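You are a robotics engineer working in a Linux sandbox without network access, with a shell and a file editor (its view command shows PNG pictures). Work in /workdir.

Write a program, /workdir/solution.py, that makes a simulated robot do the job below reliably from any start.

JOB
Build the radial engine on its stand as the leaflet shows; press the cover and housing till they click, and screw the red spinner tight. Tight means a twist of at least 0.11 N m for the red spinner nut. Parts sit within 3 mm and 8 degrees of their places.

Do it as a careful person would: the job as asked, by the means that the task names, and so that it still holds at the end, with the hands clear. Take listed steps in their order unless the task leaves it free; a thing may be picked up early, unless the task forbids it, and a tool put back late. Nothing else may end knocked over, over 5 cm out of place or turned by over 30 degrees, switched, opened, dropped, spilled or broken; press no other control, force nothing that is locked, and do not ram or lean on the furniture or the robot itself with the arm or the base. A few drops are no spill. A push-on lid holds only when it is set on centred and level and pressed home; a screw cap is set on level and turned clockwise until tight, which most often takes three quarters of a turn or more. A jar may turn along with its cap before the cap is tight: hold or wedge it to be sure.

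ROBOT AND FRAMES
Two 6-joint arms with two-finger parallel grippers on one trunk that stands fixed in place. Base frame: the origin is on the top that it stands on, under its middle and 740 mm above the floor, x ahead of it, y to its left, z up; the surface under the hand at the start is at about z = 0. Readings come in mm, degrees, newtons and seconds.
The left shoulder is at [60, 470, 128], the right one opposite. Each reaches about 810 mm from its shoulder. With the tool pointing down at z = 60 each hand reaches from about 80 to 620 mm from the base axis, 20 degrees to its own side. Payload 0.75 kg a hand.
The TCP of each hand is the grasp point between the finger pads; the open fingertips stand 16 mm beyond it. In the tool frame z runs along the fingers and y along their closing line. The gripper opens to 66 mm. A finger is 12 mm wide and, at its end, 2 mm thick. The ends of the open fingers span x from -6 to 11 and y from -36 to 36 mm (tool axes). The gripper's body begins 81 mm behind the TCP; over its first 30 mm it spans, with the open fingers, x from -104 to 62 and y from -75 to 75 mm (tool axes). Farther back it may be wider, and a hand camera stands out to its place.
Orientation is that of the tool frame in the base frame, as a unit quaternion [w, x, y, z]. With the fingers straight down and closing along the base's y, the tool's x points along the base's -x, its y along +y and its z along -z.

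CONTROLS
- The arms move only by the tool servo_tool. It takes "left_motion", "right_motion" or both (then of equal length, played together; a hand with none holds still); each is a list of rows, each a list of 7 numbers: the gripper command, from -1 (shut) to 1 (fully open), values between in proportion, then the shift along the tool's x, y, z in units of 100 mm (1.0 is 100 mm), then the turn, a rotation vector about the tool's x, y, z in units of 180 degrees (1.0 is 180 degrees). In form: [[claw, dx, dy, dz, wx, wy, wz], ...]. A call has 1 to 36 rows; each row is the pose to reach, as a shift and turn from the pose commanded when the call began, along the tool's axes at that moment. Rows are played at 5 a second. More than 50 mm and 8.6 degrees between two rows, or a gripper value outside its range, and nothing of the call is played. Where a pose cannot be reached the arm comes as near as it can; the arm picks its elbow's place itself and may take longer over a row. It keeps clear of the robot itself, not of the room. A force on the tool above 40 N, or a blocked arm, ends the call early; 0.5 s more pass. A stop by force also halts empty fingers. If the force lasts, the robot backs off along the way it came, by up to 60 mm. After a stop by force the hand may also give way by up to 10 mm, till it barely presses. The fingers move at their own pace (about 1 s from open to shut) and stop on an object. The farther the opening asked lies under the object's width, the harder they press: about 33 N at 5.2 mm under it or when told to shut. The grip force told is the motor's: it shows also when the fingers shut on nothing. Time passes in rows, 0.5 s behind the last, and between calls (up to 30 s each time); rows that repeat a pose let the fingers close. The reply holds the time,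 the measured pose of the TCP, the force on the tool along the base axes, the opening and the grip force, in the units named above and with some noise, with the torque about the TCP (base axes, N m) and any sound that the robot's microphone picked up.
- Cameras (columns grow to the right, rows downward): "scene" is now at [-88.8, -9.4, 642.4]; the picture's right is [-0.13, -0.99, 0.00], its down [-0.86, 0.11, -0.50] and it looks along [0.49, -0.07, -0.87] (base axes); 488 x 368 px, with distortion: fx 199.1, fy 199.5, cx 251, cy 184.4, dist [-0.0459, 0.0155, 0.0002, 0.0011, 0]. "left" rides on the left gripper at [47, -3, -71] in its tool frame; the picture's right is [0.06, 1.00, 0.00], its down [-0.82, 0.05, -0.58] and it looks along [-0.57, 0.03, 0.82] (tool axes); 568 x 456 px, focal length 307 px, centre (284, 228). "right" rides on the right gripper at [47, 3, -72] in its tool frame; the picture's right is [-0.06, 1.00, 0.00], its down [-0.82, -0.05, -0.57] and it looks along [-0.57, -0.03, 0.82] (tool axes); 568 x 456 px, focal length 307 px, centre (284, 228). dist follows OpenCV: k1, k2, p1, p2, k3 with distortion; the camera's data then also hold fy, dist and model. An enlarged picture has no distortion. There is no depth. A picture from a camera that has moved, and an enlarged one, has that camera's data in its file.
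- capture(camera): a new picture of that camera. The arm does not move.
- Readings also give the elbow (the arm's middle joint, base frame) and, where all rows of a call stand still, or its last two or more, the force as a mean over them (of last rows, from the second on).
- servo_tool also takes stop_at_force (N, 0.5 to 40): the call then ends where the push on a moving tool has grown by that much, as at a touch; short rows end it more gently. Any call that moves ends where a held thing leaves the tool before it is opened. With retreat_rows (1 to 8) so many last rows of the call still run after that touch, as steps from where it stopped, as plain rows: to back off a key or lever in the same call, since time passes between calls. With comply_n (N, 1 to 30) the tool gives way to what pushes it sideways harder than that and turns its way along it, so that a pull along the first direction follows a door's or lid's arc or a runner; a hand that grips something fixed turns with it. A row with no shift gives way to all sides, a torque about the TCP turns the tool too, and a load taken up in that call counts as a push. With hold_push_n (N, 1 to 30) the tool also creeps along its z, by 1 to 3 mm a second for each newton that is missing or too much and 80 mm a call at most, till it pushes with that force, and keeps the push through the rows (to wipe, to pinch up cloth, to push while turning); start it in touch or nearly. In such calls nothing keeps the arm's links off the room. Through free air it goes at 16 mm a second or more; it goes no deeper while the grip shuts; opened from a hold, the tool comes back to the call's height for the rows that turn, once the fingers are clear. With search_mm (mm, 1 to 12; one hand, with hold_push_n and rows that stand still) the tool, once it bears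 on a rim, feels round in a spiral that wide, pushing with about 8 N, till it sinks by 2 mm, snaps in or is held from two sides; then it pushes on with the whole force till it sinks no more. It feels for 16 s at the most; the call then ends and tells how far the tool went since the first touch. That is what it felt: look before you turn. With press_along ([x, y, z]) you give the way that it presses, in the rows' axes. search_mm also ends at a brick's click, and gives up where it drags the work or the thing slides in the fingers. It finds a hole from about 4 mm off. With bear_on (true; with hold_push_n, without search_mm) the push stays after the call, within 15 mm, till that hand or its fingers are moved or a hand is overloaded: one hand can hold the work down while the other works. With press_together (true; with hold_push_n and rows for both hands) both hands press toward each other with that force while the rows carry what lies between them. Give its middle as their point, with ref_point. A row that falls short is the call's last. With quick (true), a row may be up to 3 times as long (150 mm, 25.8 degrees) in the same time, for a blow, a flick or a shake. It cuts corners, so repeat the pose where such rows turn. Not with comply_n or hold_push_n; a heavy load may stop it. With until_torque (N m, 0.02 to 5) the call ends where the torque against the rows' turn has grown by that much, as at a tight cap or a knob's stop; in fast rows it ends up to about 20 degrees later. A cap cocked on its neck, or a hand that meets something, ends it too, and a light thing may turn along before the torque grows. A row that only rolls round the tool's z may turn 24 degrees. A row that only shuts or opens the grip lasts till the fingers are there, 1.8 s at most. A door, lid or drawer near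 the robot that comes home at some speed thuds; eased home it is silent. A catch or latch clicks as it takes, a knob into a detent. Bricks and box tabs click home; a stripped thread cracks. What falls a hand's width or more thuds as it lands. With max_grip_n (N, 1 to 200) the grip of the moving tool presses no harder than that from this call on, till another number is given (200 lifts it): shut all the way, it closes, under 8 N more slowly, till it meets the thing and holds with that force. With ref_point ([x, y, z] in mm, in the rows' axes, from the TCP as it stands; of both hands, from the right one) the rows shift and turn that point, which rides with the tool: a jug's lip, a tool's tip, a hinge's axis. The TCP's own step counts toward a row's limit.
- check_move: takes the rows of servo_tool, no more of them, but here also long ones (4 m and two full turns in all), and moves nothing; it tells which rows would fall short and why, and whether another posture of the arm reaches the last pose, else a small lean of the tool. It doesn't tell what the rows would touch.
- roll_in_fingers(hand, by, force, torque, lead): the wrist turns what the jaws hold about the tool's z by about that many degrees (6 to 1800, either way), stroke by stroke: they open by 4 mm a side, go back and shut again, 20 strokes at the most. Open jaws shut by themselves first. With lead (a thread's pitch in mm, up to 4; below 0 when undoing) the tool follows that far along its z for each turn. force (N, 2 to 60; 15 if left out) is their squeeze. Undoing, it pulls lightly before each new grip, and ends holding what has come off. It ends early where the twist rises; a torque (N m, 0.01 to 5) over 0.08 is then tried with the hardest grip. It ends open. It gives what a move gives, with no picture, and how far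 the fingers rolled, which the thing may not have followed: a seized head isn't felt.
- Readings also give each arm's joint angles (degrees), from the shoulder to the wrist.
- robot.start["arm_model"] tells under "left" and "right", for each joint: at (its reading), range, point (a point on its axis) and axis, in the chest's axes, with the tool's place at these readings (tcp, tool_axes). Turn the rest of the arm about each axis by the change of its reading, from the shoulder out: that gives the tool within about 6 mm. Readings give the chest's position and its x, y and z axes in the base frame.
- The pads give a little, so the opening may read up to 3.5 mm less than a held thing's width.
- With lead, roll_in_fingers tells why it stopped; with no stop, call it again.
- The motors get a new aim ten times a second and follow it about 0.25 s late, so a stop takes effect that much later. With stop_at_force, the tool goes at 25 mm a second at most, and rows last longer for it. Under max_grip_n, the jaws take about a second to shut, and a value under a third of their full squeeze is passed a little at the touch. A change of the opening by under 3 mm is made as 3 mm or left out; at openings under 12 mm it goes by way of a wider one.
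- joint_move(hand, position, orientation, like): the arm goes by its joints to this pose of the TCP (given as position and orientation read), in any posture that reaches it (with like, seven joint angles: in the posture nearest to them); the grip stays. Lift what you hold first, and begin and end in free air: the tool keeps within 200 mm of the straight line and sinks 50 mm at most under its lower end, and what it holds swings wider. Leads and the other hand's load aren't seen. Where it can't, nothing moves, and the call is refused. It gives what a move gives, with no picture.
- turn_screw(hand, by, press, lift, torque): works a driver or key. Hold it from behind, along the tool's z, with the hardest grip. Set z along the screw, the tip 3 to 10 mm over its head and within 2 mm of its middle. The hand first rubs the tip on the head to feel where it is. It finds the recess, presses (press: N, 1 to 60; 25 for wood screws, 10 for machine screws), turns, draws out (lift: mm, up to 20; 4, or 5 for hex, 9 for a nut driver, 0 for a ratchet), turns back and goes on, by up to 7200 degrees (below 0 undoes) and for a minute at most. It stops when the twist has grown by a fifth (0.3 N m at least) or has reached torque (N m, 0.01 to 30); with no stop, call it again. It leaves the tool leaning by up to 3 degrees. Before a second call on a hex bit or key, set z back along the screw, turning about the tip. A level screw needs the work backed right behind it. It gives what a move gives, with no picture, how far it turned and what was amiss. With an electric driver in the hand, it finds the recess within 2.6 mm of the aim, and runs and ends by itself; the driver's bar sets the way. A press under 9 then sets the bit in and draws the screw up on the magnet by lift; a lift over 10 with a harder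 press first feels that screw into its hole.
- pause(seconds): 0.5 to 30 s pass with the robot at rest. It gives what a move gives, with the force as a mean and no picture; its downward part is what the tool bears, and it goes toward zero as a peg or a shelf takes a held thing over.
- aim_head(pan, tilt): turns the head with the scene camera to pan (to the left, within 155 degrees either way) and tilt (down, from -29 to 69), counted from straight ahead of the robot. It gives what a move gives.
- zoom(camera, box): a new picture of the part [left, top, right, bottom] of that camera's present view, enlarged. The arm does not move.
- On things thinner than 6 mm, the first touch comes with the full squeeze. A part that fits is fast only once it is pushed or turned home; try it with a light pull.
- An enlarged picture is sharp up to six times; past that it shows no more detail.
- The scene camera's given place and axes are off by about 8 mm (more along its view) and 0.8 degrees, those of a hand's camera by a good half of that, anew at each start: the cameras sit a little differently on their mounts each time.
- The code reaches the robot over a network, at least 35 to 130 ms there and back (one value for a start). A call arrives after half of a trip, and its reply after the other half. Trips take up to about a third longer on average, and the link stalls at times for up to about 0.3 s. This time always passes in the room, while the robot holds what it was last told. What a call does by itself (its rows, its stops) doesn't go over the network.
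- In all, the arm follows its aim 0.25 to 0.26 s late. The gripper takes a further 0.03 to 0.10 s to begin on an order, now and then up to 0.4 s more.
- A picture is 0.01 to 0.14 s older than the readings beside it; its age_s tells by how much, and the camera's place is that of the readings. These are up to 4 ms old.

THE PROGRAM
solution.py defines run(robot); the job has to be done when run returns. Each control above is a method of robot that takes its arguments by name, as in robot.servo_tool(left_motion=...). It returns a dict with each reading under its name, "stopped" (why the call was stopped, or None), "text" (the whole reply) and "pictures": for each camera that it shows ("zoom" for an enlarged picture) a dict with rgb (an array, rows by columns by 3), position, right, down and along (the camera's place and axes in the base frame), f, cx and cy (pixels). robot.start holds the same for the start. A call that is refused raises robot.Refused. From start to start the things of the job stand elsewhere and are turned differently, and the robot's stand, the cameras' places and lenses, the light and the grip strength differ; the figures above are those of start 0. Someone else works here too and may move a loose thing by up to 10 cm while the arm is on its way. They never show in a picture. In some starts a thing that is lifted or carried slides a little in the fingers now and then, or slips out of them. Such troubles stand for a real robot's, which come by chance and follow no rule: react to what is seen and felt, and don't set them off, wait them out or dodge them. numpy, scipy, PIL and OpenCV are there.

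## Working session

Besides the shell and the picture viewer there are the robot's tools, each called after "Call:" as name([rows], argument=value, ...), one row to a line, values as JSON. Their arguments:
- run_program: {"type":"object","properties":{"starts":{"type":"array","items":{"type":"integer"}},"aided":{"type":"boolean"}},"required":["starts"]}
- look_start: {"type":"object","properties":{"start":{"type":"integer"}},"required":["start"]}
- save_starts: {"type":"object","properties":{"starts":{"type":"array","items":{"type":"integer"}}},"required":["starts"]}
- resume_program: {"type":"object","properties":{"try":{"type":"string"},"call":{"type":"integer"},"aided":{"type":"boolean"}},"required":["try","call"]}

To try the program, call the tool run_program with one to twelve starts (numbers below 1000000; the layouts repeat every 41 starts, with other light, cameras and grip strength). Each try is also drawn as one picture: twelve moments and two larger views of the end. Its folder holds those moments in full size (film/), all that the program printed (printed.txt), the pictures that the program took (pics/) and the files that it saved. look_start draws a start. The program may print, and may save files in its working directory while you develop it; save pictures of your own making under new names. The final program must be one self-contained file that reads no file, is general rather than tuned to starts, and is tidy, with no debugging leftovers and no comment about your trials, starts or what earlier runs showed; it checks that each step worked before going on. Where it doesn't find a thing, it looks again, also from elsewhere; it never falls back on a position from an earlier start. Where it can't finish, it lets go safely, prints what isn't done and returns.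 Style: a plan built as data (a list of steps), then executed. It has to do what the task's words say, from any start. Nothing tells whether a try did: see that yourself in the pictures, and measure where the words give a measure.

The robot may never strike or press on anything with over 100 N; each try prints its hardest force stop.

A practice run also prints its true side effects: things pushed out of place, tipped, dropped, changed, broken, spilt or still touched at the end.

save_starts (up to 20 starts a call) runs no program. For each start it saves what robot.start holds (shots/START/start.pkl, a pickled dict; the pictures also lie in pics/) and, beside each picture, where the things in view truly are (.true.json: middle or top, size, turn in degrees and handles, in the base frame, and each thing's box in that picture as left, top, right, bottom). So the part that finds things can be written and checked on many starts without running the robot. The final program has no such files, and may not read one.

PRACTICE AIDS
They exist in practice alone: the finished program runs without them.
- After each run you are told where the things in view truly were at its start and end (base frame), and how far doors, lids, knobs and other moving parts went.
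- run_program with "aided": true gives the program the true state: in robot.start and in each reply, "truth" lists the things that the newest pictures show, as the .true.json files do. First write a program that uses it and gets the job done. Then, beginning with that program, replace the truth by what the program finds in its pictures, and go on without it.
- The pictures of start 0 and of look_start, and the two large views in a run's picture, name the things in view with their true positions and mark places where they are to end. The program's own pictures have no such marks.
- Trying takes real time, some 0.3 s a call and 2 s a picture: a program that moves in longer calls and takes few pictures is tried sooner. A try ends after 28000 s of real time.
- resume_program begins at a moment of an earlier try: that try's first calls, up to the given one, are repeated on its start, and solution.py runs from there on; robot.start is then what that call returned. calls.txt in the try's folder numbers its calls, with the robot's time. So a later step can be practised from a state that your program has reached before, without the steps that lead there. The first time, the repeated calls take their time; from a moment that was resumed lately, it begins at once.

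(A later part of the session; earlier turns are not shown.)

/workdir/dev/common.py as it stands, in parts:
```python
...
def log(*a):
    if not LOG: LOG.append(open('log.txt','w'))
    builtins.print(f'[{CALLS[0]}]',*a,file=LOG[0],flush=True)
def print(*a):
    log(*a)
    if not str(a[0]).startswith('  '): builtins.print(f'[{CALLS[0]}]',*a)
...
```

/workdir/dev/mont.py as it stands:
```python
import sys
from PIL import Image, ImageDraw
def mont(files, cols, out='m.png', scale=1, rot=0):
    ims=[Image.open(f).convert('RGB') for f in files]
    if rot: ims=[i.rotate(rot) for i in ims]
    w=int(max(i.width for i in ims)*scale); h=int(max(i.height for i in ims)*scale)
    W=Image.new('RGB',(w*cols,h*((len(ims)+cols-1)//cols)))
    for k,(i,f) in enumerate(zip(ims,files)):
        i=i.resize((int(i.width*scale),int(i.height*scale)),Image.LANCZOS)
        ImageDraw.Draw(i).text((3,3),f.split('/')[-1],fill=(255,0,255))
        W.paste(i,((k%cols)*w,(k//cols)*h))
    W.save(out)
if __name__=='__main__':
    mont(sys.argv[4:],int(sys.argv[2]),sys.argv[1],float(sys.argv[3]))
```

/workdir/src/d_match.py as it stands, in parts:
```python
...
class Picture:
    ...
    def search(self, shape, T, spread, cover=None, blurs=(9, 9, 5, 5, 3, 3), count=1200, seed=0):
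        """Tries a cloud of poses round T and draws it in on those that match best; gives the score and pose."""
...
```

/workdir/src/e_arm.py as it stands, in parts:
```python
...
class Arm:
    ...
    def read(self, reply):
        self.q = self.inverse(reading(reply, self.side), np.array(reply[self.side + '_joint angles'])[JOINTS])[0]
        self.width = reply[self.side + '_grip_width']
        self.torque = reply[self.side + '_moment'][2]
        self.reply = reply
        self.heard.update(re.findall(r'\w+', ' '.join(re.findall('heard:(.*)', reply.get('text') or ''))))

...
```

```bash
cd /workdir && for s in 83 93 87; do echo == $s; sed -n '/STEP set the housing/,/STEP press the hous/p' runs/036_start$s/log.txt | cut -c1-170 | grep -v 'see_\|   held\|CHOOSE\|locate' | sed 's/both: stand//'; done
```

```text
== 83
[612] STEP set the housing on t 591.5 real 997
[621]    home_in [ 0.39 -0.18 -0.22 -0.26 -0.18  0.13] [0.4 0.7 3.1]
[623]    grip (0,) 24.4
[633]    home_in [-0.1  -0.36 -0.1  -0.26 -0.17 -0.09] [-0.5  1.4  1.8]
[635]     [379.04  21.06   1.12   0.38  -0.06  -1.14] rel [ 0.48 -0.03 10.03 -0.37 -0.96 -0.02]
[637]    lined up [ 0.36  0.49  4.32  0.61  0.17 -0.04]
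[638]    sink [8.3] [-3.2 -5.6  4.8] load z 84.4
[641]     [379.69  20.55   0.08   0.25  -0.16  -1.14] rel [ 1.95 -1.37  9.91  0.26  0.1   0.47]
[643]    lined up [ 0.19  0.6   3.7   0.56 -0.1  -0.1 ]
[644]    sink [7.7] [-6.7 -9.4  2.9] load z 84.3
[647]     [379.58  20.07  -0.53   0.21  -0.15  -1.1 ] rel [ 0.62  1.09 13.88  0.64  0.21  0.89]
[649]    lined up [ 0.17  0.34  3.91  0.54  0.12 -0.02]
[650]    sink [7.9] [ -8.9 -10.1   4. ] load z 84.3
[653]     [379.62  20.57   0.17   0.27  -0.1   -1.13] rel [ 1.62 -0.49  9.21  0.33 -0.04  0.59]
[655]    lined up [0.04 0.58 4.07 0.39 0.17 0.02]
[656]    sink [8.1] [-5.2 -7.9  3.5] load z 84.2
[659]     [379.67  20.24  -0.4    0.29  -0.15  -1.09] rel [ 1.66  0.85 12.32  0.26  0.22 -0.51]
[661]    lined up [ 0.56  0.71  3.72  0.39 -0.14  0.01]
[662]    sink [7.7] [-5.4 -6.   4.3] load z 84.3
[665]     [379.73  20.39   0.11   0.25  -0.11  -1.09] rel [ 0.82 -0.58 10.48  0.12  0.18 -0.4 ]
[667]    lined up [ 0.45  0.84  4.15  0.6   0.15 -0.19]
[668]    sink [8.2] [-6.8 -9.6  4.5] load z 84.7
[671]     [379.41  20.44   0.07   0.28  -0.06  -1.18] rel [ 2.04 -0.74 11.4   0.15  0.23 -0.01]
[673]    lined up [ 0.66  0.36  4.2   0.37 -0.06 -0.44]
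[674]    sink [8.2] [-1.5 -1.7  5.7] load z 84.2
[677]     [379.71  20.52   0.26   0.35  -0.1   -1.08] rel [ 0.51 -0.85  9.08 -0.68  0.37 -1.53]
[679]    lined up [ 0.48  0.6   4.06  0.61 -0.01 -0.27]
[680]    sink [8.1] [-6.7 -9.8  4.6] load z 84.5
[683]     [379.89  20.77  -1.16   0.2   -0.09  -1.06] rel [ 0.96 -2.45  7.73 -0.05  0.17  0.52]
[685]    lined up [ 0.39  0.03  4.15  0.37 -0.06 -0.4 ]
[686]    sink [8.1] [-3.5 -3.9  6.7] load z 84.6
[689]     [379.82  20.56   0.07   0.31  -0.25  -1.21] rel [ 1.58  0.12  9.47 -0.15  0.02 -0.03]
[693]    lined up [ 0.13  0.17  3.93  0.3   0.14 -0.31]
[694]    sink [7.9] [0.9 2.5 6.2] load z 80.9
[697]     [379.25  20.69   0.19   0.25  -0.05  -1.05] rel [ 0.29  0.22  1.51 -0.05 -0.12 -1.11]
[699]    grip (34.4,) 34.5
[703]    seat [ 0.11 -0.07  2.1  -0.13  0.06 -0.69]
[703] STEP press the housing till it clicks t 670.9 real 1143
== 93
[490] STEP set the housing on t 490.6 real 835
[497]    home_in [-0.19  0.32 -0.14  0.02  0.04  0.26] [0.7 0.2 2.3]
[499]    grip (0,) 24.2
[509]    home_in [ 0.15  0.24 -0.27 -0.07  0.11 -0.05] [0.5 1.6 3.2]
[511]     [359.67  10.35   0.34   0.39   0.05  -0.39] rel [ 0.59 -0.32 14.2  -0.8   0.34  0.89]
[513]    lined up [ 0.09  0.73  4.09  0.33  0.04 -0.11]
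[514]    sink [8.1] [ 2.   4.4 10.2] load z 84.4
[517]     [360.06  10.33  -0.12   0.4   -0.01  -0.35] rel [ 1.27 -0.53 12.82  0.53 -0.19  0.37]
[519]    lined up [-0.21  0.39  4.57  0.52  0.04 -0.07]
[520]    sink [8.6] [-0.2  0.   8.7] load z 84.0
[523]     [360.1   10.33  -0.14   0.42   0.04  -0.37] rel [ 1.8  -1.05 11.12  0.36 -0.15  0.64]
[525]    lined up [ 0.53  0.16  4.86  0.5  -0.24 -0.39]
[526]    sink [8.9] [ -6.8 -10.7   4.1] load z 84.2
[529]     [359.42  10.08  -1.15   0.18   0.02  -0.37] rel [ 0.75 -2.47  9.06  0.11 -0.22  0.31]
[531]    lined up [ 0.29 -0.03  4.67  0.28 -0.3  -0.02]
[532]    sink [8.7] [-5.3 -7.6  3.4] load z 80.6
[535]     [360.35   9.9   -0.38   0.34  -0.02  -0.4 ] rel [ 0.53  1.15 13.02  0.79 -0.78  0.3 ]
[537]    lined up [ 0.33  0.1   5.06  0.42 -0.03 -0.2 ]
[538]    sink [9.1] [0.9 2.5 8.5] load z 84.2
[541]     [360.11  10.39  -0.11   0.33  -0.07  -0.28] rel [ 0.4  -1.98 10.36  0.11  0.2   0.99]
[543]    lined up [-0.14  0.04  4.44  0.09 -0.16 -0.19]
[544]    sink [8.4] [1.4 2.8 9.1] load z 84.2
[547]     [360.09  10.5   -0.17   0.35  -0.09  -0.38] rel [ 0.56 -1.68 10.39  0.12  0.17  0.72]
[549]    lined up [ 0.49 -0.2   4.36  0.31 -0.14 -0.32]
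[550]    sink [8.4] [1.4 0.6 6.8] load z 83.5
[553]     [360.17  10.21   0.22   0.34  -0.11  -0.28] rel [-0.74 -1.96  9.3  -1.01  2.   -0.14]
[555]    lined up [ 0.14  0.68  4.86  0.41 -0.19  0.1 ]
[556]    sink [8.9] [-6.  -9.5  3.4] load z 84.5
[559]     [359.17   8.64  -2.23  -0.13   0.22  -0.48] rel [-0.24 -1.85 10.66  0.44 -0.25  0.87]
[561]    lined up [ 0.07  0.92  4.48  0.36 -0.25 -0.22]
[562]    sink [8.5] [-4.5 -4.   6.5] load z 84.4
[565]     [360.18  10.13  -0.24   0.37  -0.08  -0.34] rel [ 1.31  0.12 11.67  0.41 -0.09 -0.64]
[567]    lined up [ 0.11  0.2   5.27  0.37 -0.1  -0.28]
[568]    sink [9.3] [-1.5 -1.6  5.5] load z 80.8
[571]     [359.84  10.2    0.06   0.31  -0.03  -0.33] rel [ 0.46  0.41  1.47  0.06  0.04 -0.58]
[573]    grip (34.4,) 34.3
[577]    seat [-0.14 -0.    1.95 -0.29 -0.14 -0.74]
[577] STEP press the housing till it clicks t 566.0 real 977
== 87
[563] STEP set the housing on t 565.2 real 943
[570]    home_in [ 0.34 -0.69 -0.11 -0.04  0.06 -0.29] [1.1 0.5 2.3]
[572]    grip (0,) 24.5
[582]    home_in [-0.04  0.4   0.64  0.09 -0.26  0.08] [-2.8 -3.   1.2]
[584]     [367.22  23.9    0.71   0.14   0.06  -0.68] rel [ 0.27 -0.07 13.03 -0.77  0.23  0.82]
[586]    lined up [ 0.61  0.03  5.25  0.51 -0.06 -0.12]
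[587]    sink [9.2] [-3.4 -5.4  4.6] load z 84.3
[590]     [367.25  23.43  -0.42   0.08   0.14  -0.67] rel [ 1.91 -1.07 12.18  0.42 -0.15 -0.45]
[592]    lined up [ 0.31 -0.01  5.    0.59 -0.1   0.04]
[593]    sink [9.] [-5.9 -8.1  5.1] load z 84.1
[596]     [367.92  23.52   0.02   0.05  -0.04  -0.66] rel [ 1.84 -1.72 10.45  0.49 -0.08  0.21]
[598]    lined up [ 0.28  0.02  4.57  0.43 -0.2   0.06]
[599]    sink [8.6] [-5.6 -6.2  5.1] load z 84.0
[602]     [367.74  23.6   -0.05   0.16  -0.01  -0.72] rel [ 1.52 -1.12 12.58  0.48 -0.24  0.63]
[604]    lined up [-0.39  0.3   3.99  0.33  0.1   0.02]
[605]    sink [8.] [-6.5 -9.7  2.3] load z 84.2
[608]     [365.36  22.51  -2.97  -0.3    0.56  -0.69] rel [ 1.53 -0.33 13.23  0.45 -0.14  1.27]
[610]    lined up [ 0.36  0.89  5.51  0.63 -0.51 -0.12]
[611]    sink [9.5] [-0.4  0.   6.8] load z 80.7
[614]     [367.53  23.66  -0.15   0.14   0.01  -0.68] rel [-1.17 -1.93  6.78  0.1  -0.61  0.3 ]
[616]    lined up [-0.32 -0.02  4.74  0.54 -0.13  0.33]
[617]    sink [8.7] [-4.6 -4.8  4.2] load z 84.2
[620]     [367.57  24.09   0.05   0.2   -0.05  -0.62] rel [ 2.68 -0.83 13.21  0.38 -0.32  0.07]
[622]    lined up [ 0.27  0.26  5.15  0.67 -0.35 -0.11]
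[623]    sink [9.2] [-2.6 -3.3  5.5] load z 80.7
[626]     [367.32  23.69   0.     0.16  -0.02  -0.59] rel [0.56 0.54 1.26 0.03 0.18 0.84]
[628]    grip (34.3,) 34.4
[632]    seat [-0.19  0.12  1.9  -0.02 -0.02 -0.28]
[632] STEP press the housing till it clicks t 631.6 real 1062
```

```bash
cd /workdir && for p in "83 4" "96 4" "92 3"; do set -- $p; echo == $p; sed -n "/STEP fit gear $2/,/STEP [rs]/p" runs/036_start$1/log.txt | cut -c1-170 | grep -v 'see_\|locate\|home_in' | sed 's/both: stand//' | awk '/STEP fit gear/{n++} n<2' | head -48; done
```

```text
== 83 4
[474] STEP fit gear 4 t 472.3 real 797
[474]   CHOOSE gear [ 369.08 -406.31    5.      0.      0.      0.02] seat 0 right grasp 45 18
[477]   CHOOSE gear [ 366.54 -406.91    6.83    0.03    0.06   10.35] seat 0 right grasp 45 18
[483]    grip (0,) 17.6
[487]    held [-0.52 -0.43  6.37 -5.3  17.51 34.36] 17.6
[496]    held [-0.42 -0.37  6.52 -5.54 18.43 34.07] 17.6
[496]     [378.15  20.1    0.59  -0.03   0.5   -1.12] rel [-0.25  0.29 18.94  0.07 -0.59  0.41]
[498]    lined up [-0.53 -0.68  4.5  -0.6   0.07 -0.05]
[499]    sink [8.5] [-0.6  1.6  7.2] load z 89.5
[502]    held [-0.47 -0.4   6.41 -5.57 18.8  34.  ] 17.6
[502]     [378.29  18.84  -1.65  -0.5    0.65  -1.17] rel [-0.78  0.47 17.51 -0.66 -0.34  0.14]
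[504]    lined up [-0.07 -0.54  4.16 -0.68 -0.06  0.26]
[505]    sink [8.2] [0.8 3.4 8.9] load z 89.4
[508]    held [-0.82 -0.62  6.29 -7.09 22.62 32.76] 17.6
[508]     [378.92  19.64   0.13  -0.13   0.39  -1.16] rel [-1.69  0.4  15.87  2.2  -2.8   1.02]
[512]    lined up [ 0.3   0.06  3.94 -0.53  0.04  0.23]
[513]    sink [7.9] [ -7.5 -10.4   4.4] load z 89.9
[516]    held [-0.79 -0.61  6.32 -7.05 22.55 32.67] 17.6
[516]     [378.61  20.03   0.12  -0.09   0.57  -1.17] rel [-1.07  0.15 17.35 -0.9   0.52  0.34]
[518]    lined up [-0.01 -0.29  4.5  -0.65 -0.15  0.26]
[519]    sink [8.5] [-6.  -8.8  3.9] load z 89.9
[522]    held [-0.77 -0.6   6.3  -7.02 22.77 32.62] 17.6
[522]     [378.84  20.23   0.48  -0.02   0.5   -1.03] rel [-0.81  1.48 15.53 -0.46  0.07  0.35]
[524]    lined up [-0.08 -0.37  4.99 -0.64 -0.17  0.17]
[525]    sink [9.] [ -5.9 -10.2   3.7] load z 89.7
[528]    held [-0.8  -0.61  6.28 -7.2  23.18 32.41] 17.4
[528]     [378.77  20.02   0.39  -0.1    0.53  -1.09] rel [-1.45  1.04 15.38 -0.19 -0.12  0.56]
[530]    lined up [-0.   -0.48  4.6  -0.65 -0.13  0.43]
[531]    sink [8.6] [-4.6 -7.8  4.9] load z 89.9
[534]    held [-0.98 -0.73  6.14 -7.63 24.38 31.96] 17.4
[534]     [378.82  20.04   0.59  -0.06   0.55  -1.06] rel [-0.69  1.12 14.32  0.55 -0.73  0.78]
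[536]    lined up [ 0.52 -0.13  4.07 -0.54 -0.29  0.42]
[537]    sink [8.1] [ -7.4 -11.8   4.1] load z 89.8
[540]    held [-0.97 -0.73  6.13 -7.92 25.08 31.83] 17.4
[540]     [378.45  19.76   0.32  -0.12   0.66  -1.15] rel [-1.2   1.07 17.5  -0.46 -0.55  0.51]
[544]    lined up [-0.05 -0.25  3.99 -0.14  0.04  0.01]
[545]    sink [8.] [-0.9 -0.5  6. ] load z 89.9
[548]    held [-1.   -0.73  6.08 -7.81 25.59 31.63] 17.4
[548]     [378.53  20.14   0.63  -0.03   0.56  -1.13] rel [-1.67  1.07 14.24  0.14 -0.33  0.31]
[550]    lined up [-0.13  0.2   3.83 -0.48  0.01 -0.04]
[551]    sink [7.8] [-1.3  1.8  4. ] load z 87.8
[554]    held [-0.95 -0.71  6.11 -7.89 25.7  31.52] 17.4
[554]     [378.46  20.08   0.14  -0.12   0.59  -1.24] rel [ 1.03  0.87 15.33 -0.37  0.1   0.35]
[556]    lined up [ 0.13 -0.54  4.53 -0.21  0.06 -0.17]
[557]    sink [8.5] [-2.1 -0.8  6. ] load z 89.8
[558] Trouble: the gear does not find its way in.
[558] failed: fit gear 4
[558] STEP recover t 536.1 real 907
== 96 4
[455] STEP fit gear 4 t 492.6 real 824
[455]   CHOOSE gear [ 327.03 -262.2     5.      0.      0.      0.02] seat 0 right grasp 0 18
[458]   CHOOSE gear [ 327.17 -262.54    7.43   -0.39   -0.64   10.55] seat 0 right grasp 0 18
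[464]    grip (0,) 17.7
[468]    held [ -0.42  -0.01   4.7    1.18  17.66 -10.34] 17.7
[477]    held [ -0.73   0.09   4.77   2.13  23.15 -10.06] 17.7
[477]     [371.3   26.11   0.74  -0.14   0.4   -0.21] rel [ 1.61  1.49 15.37 -0.71 -5.52 -0.39]
[479]    lined up [-0.41  0.29  3.42 -0.12  0.02 -0.1 ]
[480]    sink [7.4] [ 2.9  7.2 10.6] load z 89.1
[483]    held [ -0.98   0.15   4.53   2.3   24.49 -10.25] 17.7
[483]     [371.33  25.83  -0.39  -0.09   0.59  -0.13] rel [ 0.54  1.15 15.69 -0.22 -1.03  0.14]
[485]    lined up [-0.34 -0.04  3.73 -0.64  0.02 -0.09]
[486]    sink [7.7] [-3.5 -3.6  6. ] load z 89.3
[489]    held [ -1.02   0.12   4.5    2.07  24.52 -10.03] 17.7
[489]     [371.38  25.89   0.25  -0.13   0.65  -0.15] rel [ 0.05  1.16 13.94 -0.21  0.1  -0.15]
[493]    lined up [ 0.25 -0.22  4.25 -0.35  0.24  0.12]
[494]    sink [8.2] [ -6.9 -11.3   5.1] load z 89.5
[497]    held [ -1.12   0.18   4.39   2.35  24.79 -10.05] 17.7
[497]     [372.1   25.13  -1.28  -0.33  -0.44  -0.23] rel [-1.51  0.01 17.59 -1.1  -0.63  0.52]
[501]    lined up [-0.8   0.18  3.43 -0.58  0.06 -0.04]
[502]    sink [7.4] [-4.7 -8.7  3.9] load z 89.5
[505]    held [-1.24  0.21  4.37  2.57 26.44 -9.79] 17.7
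[505]     [371.53  25.92   0.32  -0.08   0.65  -0.2 ] rel [-0.33  1.98 15.42 -0.23 -0.02 -0.29]
[507]    lined up [-0.23  0.4   3.64 -0.43  0.39  0.  ]
[508]    sink [7.6] [ -6.6 -10.8   5.1] load z 89.6
[511]    held [-1.34  0.21  4.32  2.44 26.56 -9.71] 17.7
[511]     [371.28  25.44   0.17  -0.14   0.73  -0.25] rel [-1.36  1.28 17.52 -0.49  0.64  0.23]
[513]    lined up [-0.49  0.4   3.34 -0.13  0.3   0.  ]
[514]    sink [7.3] [ 1.7  7.4 11.3] load z 89.4
[517]    held [-1.37  0.22  4.35  2.63 27.84 -9.73] 17.7
[517]     [370.44  24.31  -1.77  -0.65   1.02  -0.03] rel [-1.02  0.93 17.75 -0.81 -0.41  0.33]
[521]    lined up [-0.17 -0.29  4.3  -0.5   0.21  0.03]
[522]    sink [8.3] [-1.3  3.7 10. ] load z 89.3
[525]    held [-1.5   0.27  4.29  2.83 28.64 -9.79] 17.7
[525]     [371.06  25.67  -0.57  -0.18   0.73  -0.19] rel [-0.11  1.72 15.37 -0.28 -0.61  0.29]
[529]    lined up [-0.56 -0.72  3.65 -0.29  0.23 -0.01]
[530]    sink [7.7] [-0.7  1.4  7.8] load z 89.8
[533]    held [-1.57  0.24  4.25  2.52 28.78 -9.55] 17.7
[533]     [371.16  26.28   0.24  -0.04   0.68  -0.28] rel [-1.07 -0.61 17.21 -0.28  0.43  0.01]
[535]    lined up [-0.38  0.33  3.   -0.33  0.19 -0.02]
[536]    sink [7.] [ -5.5 -10.1   4. ] load z 89.5
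[539]    held [-1.56  0.26  4.26  2.63 28.78 -9.67] 17.7
[539]     [371.35  26.01   0.46  -0.08   0.67  -0.22] rel [ 0.29  0.21 16.69 -0.54  0.43 -0.01]
[541]    lined up [ 0.09 -0.29  3.58 -0.5   0.2  -0.15]
[542]    sink [7.6] [ -6.2 -10.8   5.5] load z 89.4
[543] Trouble: the gear does not find its way in.
[543] failed: fit gear 4
[543] STEP recover t 569.7 real 955
== 92 3
[410] STEP fit gear 3 t 410.4 real 704
[410]   CHOOSE gear [ 310.   -399.15    5.      0.      0.      0.03] seat 90 right grasp 60 18
[414]   CHOOSE gear [ 312.07 -399.35    8.11   -0.13    0.15   -8.15] seat 90 right grasp 60 18
[420]    grip (0,) 17.6
[424]    held [ -0.19  -0.48   6.79 -10.58  15.8   67.95] 17.6
[431]    held [ -0.11  -0.27   7.04 -11.    16.12  68.13] 17.6
[431]     [366.13  17.68   0.15  -0.43  -0.05   0.14] rel [-0.14  0.92 19.22 -0.07  0.04  0.02]
[433]    lined up [ 0.08 -0.56  4.73 -0.12  0.14  0.02]
[434]    sink [8.7] [1.1 2.3 8.9] load z 89.0
[437]    held [ -0.16  -0.4    6.86 -11.23  16.47  68.06] 17.6
[437]     [367.    16.84  -0.14  -0.61   0.     0.01] rel [-0.39  0.01 17.27 -0.06  0.65  0.1 ]
[441]    lined up [ 0.1   0.2   3.86 -0.09  0.11 -0.06]
[442]    sink [7.9] [-1.4  0.   7. ] load z 88.3
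[445]    held [ -0.16  -0.37   6.91 -11.22  16.67  68.1 ] 17.6
[445]     [366.68  17.06  -0.12  -0.52  -0.01   0.09] rel [-0.97  0.65 17.77 -0.3   0.54  0.16]
[447]    lined up [ 0.19 -0.39  3.87 -0.36  0.12  0.07]
[448]    sink [7.9] [-2.8 -2.2  6.4] load z 87.9
[451]    held [ -0.18  -0.46   6.84 -11.37  16.86  68.1 ] 17.6
[451]     [366.89  17.19   0.09  -0.51  -0.01  -0.05] rel [-0.07  0.87 14.83 -0.01  0.35  0.23]
[453]    lined up [-0.76 -0.06  4.13 -0.19  0.12  0.03]
[454]    sink [8.1] [0.3 1.8 8.6] load z 89.4
[457]    held [ -0.17  -0.38   6.89 -11.52  17.18  68.17] 17.6
[457]     [367.03  17.2   -0.2   -0.44  -0.08  -0.01] rel [-1.76  1.42 16.94 -0.    0.44 -0.01]
[459]    lined up [-0.26  0.15  4.44 -0.16 -0.01  0.07]
[460]    sink [8.4] [ 2.9  5.1 10.8] load z 88.9
[463]    held [ -0.28  -0.62   6.71 -12.31  19.04  68.05] 17.6
[463]     [366.98  17.3    0.12  -0.49  -0.07   0.07] rel [-1.28  1.76 16.44  1.29 -0.53  0.03]
[465]    lined up [-0.33  0.12  4.26 -0.13 -0.04  0.04]
[466]    sink [8.3] [-1.4  0.4  8.2] load z 87.8
[469]    held [ -0.25  -0.59   6.76 -12.6   19.29  68.24] 17.6
[469]     [365.97  16.14  -0.93  -0.82   0.26   0.05] rel [-0.3   1.84 15.47  0.21  0.4  -0.04]
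[471]    lined up [-0.51  0.47  3.97 -0.21 -0.03  0.15]
[472]    sink [8.] [-0.3  0.8  6.9] load z 89.0
[475]    held [ -0.29  -0.65   6.69 -12.64  19.45  68.16] 17.6
[475]     [366.67  17.17  -0.15  -0.49   0.07  -0.02] rel [-1.59  2.29 17.34 -0.17  0.32  0.18]
[477]    lined up [-0.33 -0.44  4.06 -0.07  0.33 -0.07]
[478]    sink [8.1] [2.  4.2 9.2] load z 89.0
[481]    held [ -0.41  -0.97   6.55 -14.22  22.23  68.59] 17.6
[481]     [366.45  17.04  -0.01  -0.47   0.13   0.04] rel [-1.39  0.12 18.82  1.9  -0.7  -0.72]
[485]    lined up [-0.05 -0.25  4.25  0.19  0.4   0.03]
[486]    sink [8.2] [-1.   1.5  3.5] load z 83.7
[489]    held [ -0.37  -0.79   6.67 -13.91  22.13  68.51] 17.6
[489]     [366.62  17.61   0.17  -0.29   0.18   0.16] rel [ 0.79  0.36  0.06  0.27 -0.49  0.23]
[491]    grip (27.6,) 27.6
[495]    seat [ 1.25  1.38  1.52  0.05 -0.36  0.27]
```

```bash
cd /workdir && python3 - <<'E'
import re,glob,numpy as np
num=lambda s: np.array(s.split(),float)
for d in sorted(glob.glob('runs/036_start*')):
    L=open(d+'/log.txt').read().split('\n'); step=''; out=[]
    for i,l in enumerate(L):
        m=re.search(r'STEP (.*) t ',l)
        if m: step=m[1]; n=0
        m=re.search(r'CHOOSE gear .* seat (\S+) (\w+) grasp \d+ (\S+)',l)
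        if m: ch=f'{m[1]}{m[2][0]}{m[3]}'; seat=float(m[1])
        m=re.search(r'both: stand \[(.*?)\] rel \[(.*?)\]',l)
        if m: rel=num(m[2])
        if 'lined up' in l: n+=1
        m=re.search(r'  seat \[(.*?)\]',l)
        if m and 'cover' in step: s=num(m[1]); out.append(f'cover ({s[0]:.1f},{s[1]:.1f}) yaw {s[5]:.1f} |')
        if m and 'gear' in step:
            s=num(m[1]); out.append(f'{ch}x{n} ({rel[0]:.1f},{rel[1]:.1f},{rel[2]:.1f})')
    print(d[9:],*out)
E
grep -n "def match" -A32 src/d_match.py
```

```text
start18 cover (0.3,-0.2) yaw 0.4 | -90r-10x1 (0.9,-0.0,0.9) 180r-10x1 (0.2,0.6,0.5) 90r-18x2 (-1.2,0.5,-0.8) 0r-18x1 (0.5,0.5,0.1)
start83 cover (0.1,-0.1) yaw 0.1 | -90r-10x1 (0.2,-0.9,0.9) 180r-10x1 (0.8,-0.1,0.9) 90r-18x5 (-0.3,-0.1,-0.3) 0l10x1 (0.6,-0.1,0.4)
start86 cover (0.0,0.3) yaw 0.2 | -90r-10x1 (0.2,-0.2,0.9) 180r-10x1 (0.4,0.0,0.1) 90r18x1 (0.7,0.1,0.1) 0r18x1 (-0.1,-0.3,-0.1)
start87 cover (0.2,-0.3) yaw -0.1 | -90r-10x1 (1.0,-0.4,1.1) 180r-10x1 (0.6,0.4,0.8) 0l10x9 (0.4,0.6,0.6) 90r18x1 (0.8,0.0,0.1)
start88 cover (0.3,-0.0) yaw -0.2 | -90r-10x1 (0.0,0.0,0.8) 180r-18x4 (-0.3,0.5,0.4) 90r-26x1 (0.0,-0.3,0.2) 0l18x3 (0.3,0.3,0.2)
start89 cover (-1.0,0.2) yaw 0.4 | -90r-10x1 (0.1,-0.2,0.4) 180r-10x1 (0.3,0.5,0.2) 90r-18x1 (-0.1,-0.6,0.8) 0r18x1 (0.1,0.4,0.1)
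start91 cover (-0.2,0.1) yaw 0.2 | -90r-10x1 (0.6,-0.2,1.0) 180r-10x1 (-0.2,0.6,0.7) 90r18x1 (0.6,0.2,0.2) 0r-18x2 (-0.1,0.3,0.3)
start92 cover (-0.1,0.6) yaw -0.1 | -90r-10x2 (0.6,-0.5,0.3) 180r-10x1 (0.4,0.5,0.5) 90r18x9 (0.8,0.4,0.1) 0r-26x1 (0.4,0.6,0.8)
start93 cover (0.2,0.1) yaw 0.2 | -90r-10x1 (0.5,0.2,0.9) 180r-10x1 (0.7,0.1,0.6) 90r-18x1 (0.0,-0.1,1.8) 0r18x1 (0.7,-0.1,0.3)
start94 cover (0.1,-0.1) yaw 0.3 | -90r-10x1 (0.4,0.1,0.8) 180r-10x1 (0.7,0.0,0.3) 90r-18x2 (-0.5,-0.2,1.0) 0r18x5 (0.0,0.2,-0.2)
start95 cover (0.4,-0.4) yaw -0.3 | -90r-10x1 (0.7,-0.3,0.7) 180r-10x1 (0.3,0.2,0.3) 0r-18x2 (-0.7,-0.1,1.3) 90r26x2 (0.4,-0.4,3.0)
start96 cover (0.2,-0.1) yaw 0.0 | -90r-10x1 (1.1,-0.6,0.6) 180r-10x1 (0.9,0.3,0.4) 90r18x4 (0.2,0.4,0.1) 0l10x1 (1.0,-0.3,0.7)
181:def match(pictures, shape, T, spread, give, cover=None, tries=6):
182-    """Searches round T, ever more widely, until the outline is well met; gives the best share and its pose."""
183-    found = [refine(pictures, shape, T, give, cover)]
184-    for k in range(tries):
185-        start = T @ twist(np.random.default_rng(k).normal(size=6) * spread * (k > 1))
186-        rough = pictures[-(k % 2)].search(shape, start, np.multiply(spread, 1 + k // 2 / 2), cover, seed=k)[1]
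187-        found.append(refine(pictures, shape, rough, give, cover))
188-        if max(fit[0] for fit in found) > GOOD:
189-            break
190-    return max(found, key=first)
191-
192-
```

```bash
cd /workdir && sed -n "/STEP fit cylinder 5/,/STEP set the cover/p" runs/036_start89/log.txt | cut -c1-170 | grep -v 'see_engine\|       true\|^\[[0-9]*\]        [a-z]' | sed 's/both: stand//' | head -110
```

```text
[187] STEP fit cylinder 5 t 198.9 real 345
[187]   CHOOSE cylinder [249.08 143.92   5.     0.     0.   150.16] seat -51 left grasp 180 18
[190]       locate cylinder 0.76
[190]   CHOOSE cylinder [248.82 143.71   5.08   0.59  -0.18 148.89] seat -51 left grasp 180 18
[194]    home_in [-0.2   0.7  -0.14  0.06 -0.18  0.08] [ 0.6 -1.4  3.3]
[196]    grip (0,) 20.3
[200]       see_load cylinder 0.58
[200]    held [ -2.44  -0.07   3.65 -29.32   0.19 177.52] 20.3
[205]    home_in [ 1.04 -0.55  0.09 -0.25  0.24 -0.15] [ 0.4 -2.1  2.6]
[207]       see_load cylinder 0.49
[207] Trouble: the cylinder is not held properly.
[207] failed: fit cylinder 5
[207] STEP recover t 219.9 real 383
[214]    home_in [ 0.29 -0.08 -0.31 -0.04 -0.11 -0.1 ] [-1.2 -1.7  2.4]
[215]    sink [9.7] [-0.4 -1.6  5.5] load z 5.4
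[217]    grip (30.3,) 30.4
[219] put down cylinder [238.8  107.12   5.     0.     0.    18.69]
[231]    found all stand [366.87  13.48   0.     0.     0.    -0.8 ]
[231] STEP fit cylinder 5 t 240.2 real 421
[231]   CHOOSE cylinder [339.74 446.69   5.     0.     0.   140.42] seat -51 left grasp 180 18
[234]       locate cylinder 0.73
[234]   CHOOSE cylinder [344.15 450.84   3.26  -7.97   2.84 141.63] seat -51 left grasp 180 18
[238]    home_in [-0.12  0.25  0.09 -0.11 -0.1  -0.12] [ 1.  -1.1  2.3]
[240]    grip (0,) 20.3
[244]       see_load cylinder 0.60
[244]    held [ -1.28  -0.02   3.79 -29.99  -0.56 177.02] 20.3
[249]    home_in [ 0.19  0.18  0.09 -0.01 -0.05 -0.13] [ 1.5 -0.6  3. ]
[251]       see_load cylinder 0.50
[251] Trouble: the cylinder is not held properly.
[251] failed: fit cylinder 5
[251] STEP recover t 266.3 real 460
[256]    home_in [-0.64 -0.09 -0.06 -0.05  0.07  0.21] [-0.5 -0.4  3.6]
[257]    sink [9.8] [ 0.2 -1.3  6.1] load z 4.8
[259]    grip (30.3,) 30.4
[261] put down cylinder [236.97 -73.22   5.     0.     0.   -61.27]
[273]    found all stand [367.65  12.25   0.     0.     0.    -0.78]
[273] STEP fit cylinder 5 t 285.1 real 495
[273]   CHOOSE cylinder [237.42 -73.88   5.     0.     0.   -60.17] seat -103 right grasp 180 0
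[276]       locate cylinder 0.78
[276]   CHOOSE cylinder [237.44 -74.77   5.34  -0.41  -0.23 -61.52] seat -103 right grasp 180 0
[280]    home_in [-0.18  0.22 -0.28 -0.06 -0.04  0.06] [0.4 0.5 3. ]
[282]    grip (0,) 0.0
[286] Trouble: the cylinder is not in the fingers.
[286] failed: fit cylinder 5
[286] STEP recover t 300.9 real 512
[289]    grip (10.0,) 10.1
[303]    found all stand [367.67  12.78   0.     0.     0.    -0.79]
[303] STEP fit cylinder 5 t 311.8 real 529
[303]   CHOOSE cylinder [ 222.34 -133.19    5.      0.      0.    -70.11] seat -103 right grasp 180 0
[306]       locate cylinder 0.79
[306]   CHOOSE cylinder [ 222.83 -133.88    5.69   -0.33   -0.24  -68.59] seat -103 right grasp 180 0
[308]    home_in [-0.12  0.24 -0.22 -0.14  0.03  0.11] [-0.3  0.2  1.9]
[310]    grip (0,) 20.3
[314]       see_load cylinder 0.73
[314]    held [  -2.82   -0.02    5.35   -0.09   -0.14 -179.8 ] 20.3
[319]    home_in [ 0.17  0.2  -0.39 -0.02  0.09 -0.06] [-0.3  1.3  2.9]
[321]       see_load cylinder 0.71
[321]    held [  -2.74   -0.04    5.15   -0.     -0.16 -179.8 ] 20.3
[321]     [368.26  13.02   0.72   0.11  -0.05  -0.69] rel [-0.04 -0.37 31.59  0.01  0.03 -0.04]
[331]    lined up [-0.14 -0.1   4.26  0.19  0.46 -0.16]
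[332]    sink [8.3] [-2.3 -2.3  1. ] load z 61.9
[335]       see_load cylinder 0.71
[335]    held [  -2.6    -0.08    5.05    0.15   -0.43 -179.83] 20.3
[335]     [368.74  12.54   0.29   0.07  -0.31  -0.85] rel [ 0.27  0.03 -0.05 -0.03 -0.07  0.33]
[337]    grip (30.3,) 30.4
[341]       see_seat cylinder 0.76
[341]    seat [ 0.44  0.05 -0.39 -0.01 -0.5   0.24]
[341] STEP fit cylinder 6 t 345.9 real 568
[341]   CHOOSE cylinder [ 424.56  359.33    5.     -0.     -0.   -169.7 ] seat -51 left grasp 180 18
[346]       locate cylinder 0.74
[346]   CHOOSE cylinder [ 424.94  357.87    5.18   -0.81    0.28 -175.01] seat -51 left grasp 180 18
[350]    home_in [-0.06  0.   -0.3   0.25 -0.07 -0.12] [ 1.  -1.1  2.8]
[352]    grip (0,) 20.3
[356]       see_load cylinder 0.63
[356]    held [ -2.29  -0.13   4.13 -29.85   0.96 177.23] 20.3
[361]    home_in [ 0.1   0.56  0.09 -0.1   0.15 -0.27] [ 0.7 -2.1  2.9]
[363]       see_load cylinder 0.49
[363] Trouble: the cylinder is not held properly.
[363] failed: fit cylinder 6
[363] STEP recover t 374.8 real 598
[368]    home_in [-0.32  0.13 -0.4   0.19  0.11 -0.02] [ 0.2 -2.4  3. ]
[369]    sink [10.] [ 0.1 -1.8  4.6] load z 4.7
[371]    grip (30.3,) 30.4
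[373] put down cylinder [238.42 -73.51   5.     0.     0.   -60.98]
[385]    found all stand [366.88  13.36   0.     0.     0.    -0.81]
[385] STEP fit cylinder 6 t 393.8 real 619
[385]   CHOOSE cylinder [238.34 107.21   5.     0.     0.    19.99] seat 0 left grasp 180 18
[388]       locate cylinder 0.73
[388]   CHOOSE cylinder [238.86 107.51   4.9    0.11  -0.49  18.7 ] seat 0 left grasp 180 18
[392]    home_in [ 0.54  0.14  0.18 -0.09 -0.13  0.13] [-0.5 -0.2  3.5]
[394]    grip (0,) 20.3
[398]       see_load cylinder 0.61
[398]    held [  -2.21    0.01    3.74   29.24    0.84 -177.26] 20.3
[403]    home_in [-0.09  0.16  0.53 -0.26 -0.04 -0.02] [ 0.5 -1.4  2.2]
[405]       see_load cylinder 0.52
[405]    held [  -2.12    0.01    3.72   29.32    0.71 -177.33] 20.3
[405]     [366.94  12.12   1.17  -0.43   0.7   -0.46] rel [-0.82  0.56 30.43  0.74 -0.7  -0.17]
[413]    lined up [ 0.14 -0.6   4.18 -0.38 -0.12 -0.36]
[414]    sink [8.2] [-6.   8.5 -1.2] load z 60.9
[417]       see_load cylinder 0.61
[417]    held [  -2.32   -0.02    3.77   28.65    0.52 -177.59] 20.3
[417]     [367.81  13.01   0.33   0.14   0.32  -0.48] rel [ 0.68  0.01 -0.35 -0.1  -0.14 -0.11]
[419]    grip (30.3,) 30.4
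[423]       see_seat cylinder 0.72
[423]    seat [ 1.1  -0.17 -0.78 -0.03 -0.65 -0.16]
[423] STEP fit cylinder 7 t 430.8 real 665
[423]   CHOOSE cylinder [238.35 -72.24   5.     0.     0.   -60.12] seat -51 right grasp 180 -10
[428]       locate cylinder 0.72
[428]   CHOOSE cylinder [239.33 -74.05   5.4   -0.4   -0.37 -61.11] seat -51 right grasp 180 -10
[430]    home_in [ 0.13 -0.62 -1.   -0.24 -0.06  0.14] [0.1 1.8 3.2]
```

```bash
cd /workdir && rm -f m.png; python3 dev/mont.py m.png 1 1 runs/036_start89/d0207.jpg runs/036_start89/d0405.jpg; sed -n 1,180p src/d_match.py
```

```text
# ---------------------------------------------------------------- fitting models to pictures

FAIR, GOOD = .5, .64    # shares of an outline that the edges in a picture meet


def sample(image, uv):
    uv = (uv - .5).astype(np.float32)
    return cv2.remap(image, uv[..., 0], uv[..., 1], cv2.INTER_LINEAR, borderMode=cv2.BORDER_REPLICATE)


def hidden(points, tris):
    """Which points (camera frame) lie behind one of the triangles."""
    a, b, c = tris.transpose(1, 0, 2)
    n = np.cross(b - a, c - a)
    depth = (n * a).sum(1)
    a, b, c, n, depth = (x[depth < -1e-6].astype(np.float32) for x in (a, b, c, n, depth))
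    walls = [np.cross(u, v).T for u, v in ((a, b), (b, c), (c, a))]
    near = (points - .25 * unit(points)).astype(np.float32)
    out = np.zeros(len(points), bool)
    for k in range(0, len(points), 64):
        p = near[k:k + 64]
        inside = np.maximum(np.maximum(p @ walls[0], p @ walls[1]), p @ walls[2]) <= 0
        out[k:k + 64] = (inside & (p @ n.T < depth)).any(1)
    return out


class Picture:
    """A picture with its lens and its edges. Poses in here are those of shapes in the camera's frame."""

    def __init__(self, data):
        self.rgb, self.f = data['rgb'], float(data['f'])
        self.centre = np.array([data['cx'], data['cy']], float)
        self.size = np.array(self.rgb.shape[1::-1])
        self.camera = pose(squared_up([data['right'], data['down'], data['along']]), data['position'])
        self.smooth = cv2.GaussianBlur(self.rgb.astype(np.float32), (0, 0), .9)
        self.gx, self.gy = (cv2.Sobel(self.smooth, -1, *d, ksize=3) / 8 for d in ((1, 0), (0, 1)))
        self.power = (self.gx ** 2 + self.gy ** 2).sum(2)
        self.grain = 1.6 * np.sqrt(np.percentile(self.power[::3, ::3], 40))
        self.maps = {}

    def project(self, points):
        return points[..., :2] / points[..., 2:] * self.f + self.centre

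    def shows(self, points, margin=3):
        uv = self.project(points)
        return (points[..., 2] > 15) & ((uv > margin) & (uv < self.size - margin)).all(-1)

    def outline(self, shape, T, cover=None, gap=5.):
        """Points on the edges that can be seen, and the edges' directions (both in the shape's frame)."""
        a, b, n1, n2 = shape.edges.transpose(1, 0, 2)
        view = inv(T)[:3, 3] - (a + b) / 2
        s1, s2 = (n1 * view).sum(1), (n2 * view).sum(1)
        keep = (s1 * s2 < 0) | ((s1 > 0) & ((n1 * n2).sum(1) < .8))
        keep &= (apply(T, a)[:, 2] > 15) & (apply(T, b)[:, 2] > 15)
        a, b = a[keep], b[keep]
        length = np.linalg.norm(self.project(apply(T, a)) - self.project(apply(T, b)), axis=1)
        ends = np.r_[0, np.cumsum(length)]
        along = np.arange(gap / 2, ends[-1], gap)
        k = np.searchsorted(ends, along) - 1
        margin = np.clip(2 / length[k], 0, .5)
        points = a[k] + (b - a)[k] * np.clip((along - ends[k]) / length[k], margin, 1 - margin)[:, None]
        seen = self.shows(apply(T, points))
        tris = apply(T, shape.tris)
        seen[seen] = ~hidden(apply(T, points[seen]), tris if cover is None else np.concatenate([tris, cover.tris]))
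        return points[seen], unit(b - a)[k[seen]]

    def normals(self, T, points, directions):
        uv = self.project(apply(T, points))
        t = unit(self.project(apply(T, points + .1 * directions)) - uv)
        return uv, np.c_[-t[:, 1], t[:, 0]]

    def crossings(self, uv, n, reach):
        """Along each normal: where edges that run the same way cross it, and how clear they are (0 to 1)."""
        steps = np.arange(-reach - 1, reach + 1.1)
        t = np.c_[n[:, 1], -n[:, 0]][:, None]
        at = uv[:, None] + n[:, None] * steps[:, None]
        gx, gy, colour = (sum(sample(g, at + t * k) for k in (-1.5, 0, 1.5)) / 3
                          for g in (self.gx, self.gy, self.smooth))
        across = np.linalg.norm(gx * n[:, None, :1] + gy * n[:, None, 1:], axis=2)
        along = np.linalg.norm(gx * t[..., :1] + gy * t[..., 1:], axis=2)
        l, m, r = across[:, :-2], across[:, 1:-1], across[:, 2:]
        peak = (m > l) & (m >= r) & (along[:, 1:-1] < .6 * m)
        where = steps[1:-1] + np.where(peak, .5 * (l - r) / np.minimum(l - 2 * m + r, -1e-6), 0)
        return where, peak * m ** 2 / (m ** 2 + (self.grain + .015 * colour[:, 1:-1].mean(2)) ** 2)

    def nearness(self, blur):
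        """For eight directions, how much more of such an edge lies near each pixel than round about."""
        if blur not in self.maps:
            clear = self.power / (self.power + (1.5 * self.grain + .03 * self.smooth.mean(2)) ** 2)
            c = (self.gx ** 2 - self.gy ** 2).sum(2) / (self.power + 1e-6)
            s = 2 * (self.gx * self.gy).sum(2) / (self.power + 1e-6)
            maps = []
            for a in np.arange(8) * np.pi / 4:
                m = np.clip(2 * clear * (c * np.cos(a) + s * np.sin(a) - .5), 0, 1).astype(np.float32)
                m = cv2.GaussianBlur(cv2.dilate(m, np.ones((blur, blur))), (0, 0), .5 * blur)
                maps.append(m - .5 * cv2.blur(m, (6 * blur + 9,) * 2))
            self.maps[blur] = np.array(maps)
        return self.maps[blur]

    def directions(self, T, points, directions):
        uv, n = self.normals(T, points, directions)
        return uv.astype(int), np.round(np.arctan2(n[:, 1], n[:, 0]) * 8 / np.pi).astype(int) % 8

    def slide(self, shape, T, radius, cover=None, blur=3, gap=4.):
        """Slides the outline over the picture by up to radius pixels; gives the best score and its pose."""
        points, directions = self.outline(shape, T, cover, gap)
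        if len(points) < 12:
            return -1., T
        uv, ways = self.directions(T, points, directions)
        r = int(radius)
        low, high = uv.min(0) - r, uv.max(0) + r + 1
        inner = self.nearness(blur)[:, max(low[1], 0):high[1], max(low[0], 0):high[0]]
        maps = np.pad(inner, [(0, 0)] + [(max(-low[k], 0), max(high[k] - self.size[k], 0)) for k in (1, 0)])
        score = sum(maps[k, v:v + 2 * r + 1, u:u + 2 * r + 1] for k, (u, v) in zip(ways, uv - uv.min(0)))
        dv, du = np.array(np.unravel_index(score.argmax(), score.shape)) - r
        mid = apply(T, points.mean(0))
        moved = mid + np.array([du, dv, 0]) * mid[2] / self.f
        return float(score.max()) / len(points), twist(np.r_[0, 0, 0, np.degrees(np.cross(unit(mid), unit(moved)))]) @ T

    def sweep(self, shape, T, angles, radius, cover=None, blur=3):
        """Slides the outline in each of these headings; gives the best score and its pose."""
        return max((self.slide(shape, T @ turn('z', a), radius, cover, blur) for a in angles), key=first)

    def search(self, shape, T, spread, cover=None, blurs=(9, 9, 5, 5, 3, 3), count=1200, seed=0):
        """Tries a cloud of poses round T and draws it in on those that match best; gives the score and pose."""
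        rng = np.random.default_rng(seed)
        spread = np.array(spread, float)
        cloud = rng.normal(size=(count, 6)) * spread
        best, top = np.zeros(6), -1.
        for k, blur in enumerate(blurs):
            if k % 2 == 0:
                points, directions = self.outline(shape, T @ twist(best), cover)
                if len(points) < 12:
                    return -1., T
                some = rng.permutation(len(points))[:260]
                points, ways = points[some], self.directions(T @ twist(best), points[some], directions[some])[1]
            R = T[:3, :3] @ Rotation.from_rotvec(cloud[:, 3:], degrees=True).as_matrix()
            uv = self.project(points @ R.transpose(0, 2, 1) + apply(T, cloud[:, None, :3]))
            u, v = np.clip(uv, 0, self.size - 1).astype(int).transpose(2, 0, 1)
            score = self.nearness(blur)[ways, v, u].mean(1) - .004 * ((cloud / spread) ** 2).sum(1)
            elite = cloud[np.argsort(-score)[:count // 30]]
            best, top = elite[0], score.max()
            a, b, c = elite[rng.integers(len(elite), size=(3, count))]
            cloud = a + (b - c) * rng.uniform(.1, .7, (count, 1)) + .02 * spread * rng.normal(size=(count, 6))
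            cloud[:len(elite)] = elite
        return float(top), T @ twist(best)


def refine(pictures, shape, T, spread, cover=None, prior=None, reaches=(5, 3, 2)):
    """Draws the outline onto the pictures' edges; gives the share of it that is met, and the pose."""
    prior = T if prior is None else prior
    weight = np.diag(1 / np.square(np.array(spread, float)))
    met = []
    for reach in reaches:
        found = []
        for picture in pictures:
            points, directions = picture.outline(shape, T, cover)
            if len(points) > 3:
                r = max(2, int(reach * np.sqrt(picture.f / pictures[0].f)))
                uv, n = picture.normals(T, points, directions)
                found.append((picture, points, uv, n, r, *picture.crossings(uv, n, r)))
        if not found:
            return 0., T
        for step in range(5):
            H, g, met = weight.copy(), -weight @ untwist(inv(prior) @ T), []
            for picture, points, uv, n, r, where, clear in found:
                at = apply(T, points)
                miss = where - ((picture.project(at) - uv) * n).sum(1)[:, None]
                sigma = max(.7, .6 * r * .7 ** step)
                w = clear * np.exp(-.5 * (miss / sigma) ** 2)
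                w /= (w.sum(1, keepdims=True) + .3) * (1 + sigma) ** 2
                d = np.c_[n, -(n * at[:, :2]).sum(1) / at[:, 2]] * picture.f / at[:, 2:] @ T[:3, :3]
                J = np.c_[d, np.radians(np.cross(points, d))]
                H += J.T @ (J * w.sum(1)[:, None])
                g += J.T @ (w * miss).sum(1)
                met.append((clear * (np.abs(miss) < 1.3)).max(1))
            T = T @ twist(np.linalg.solve(H, g))
    return float(np.concatenate(met).mean()), T
```

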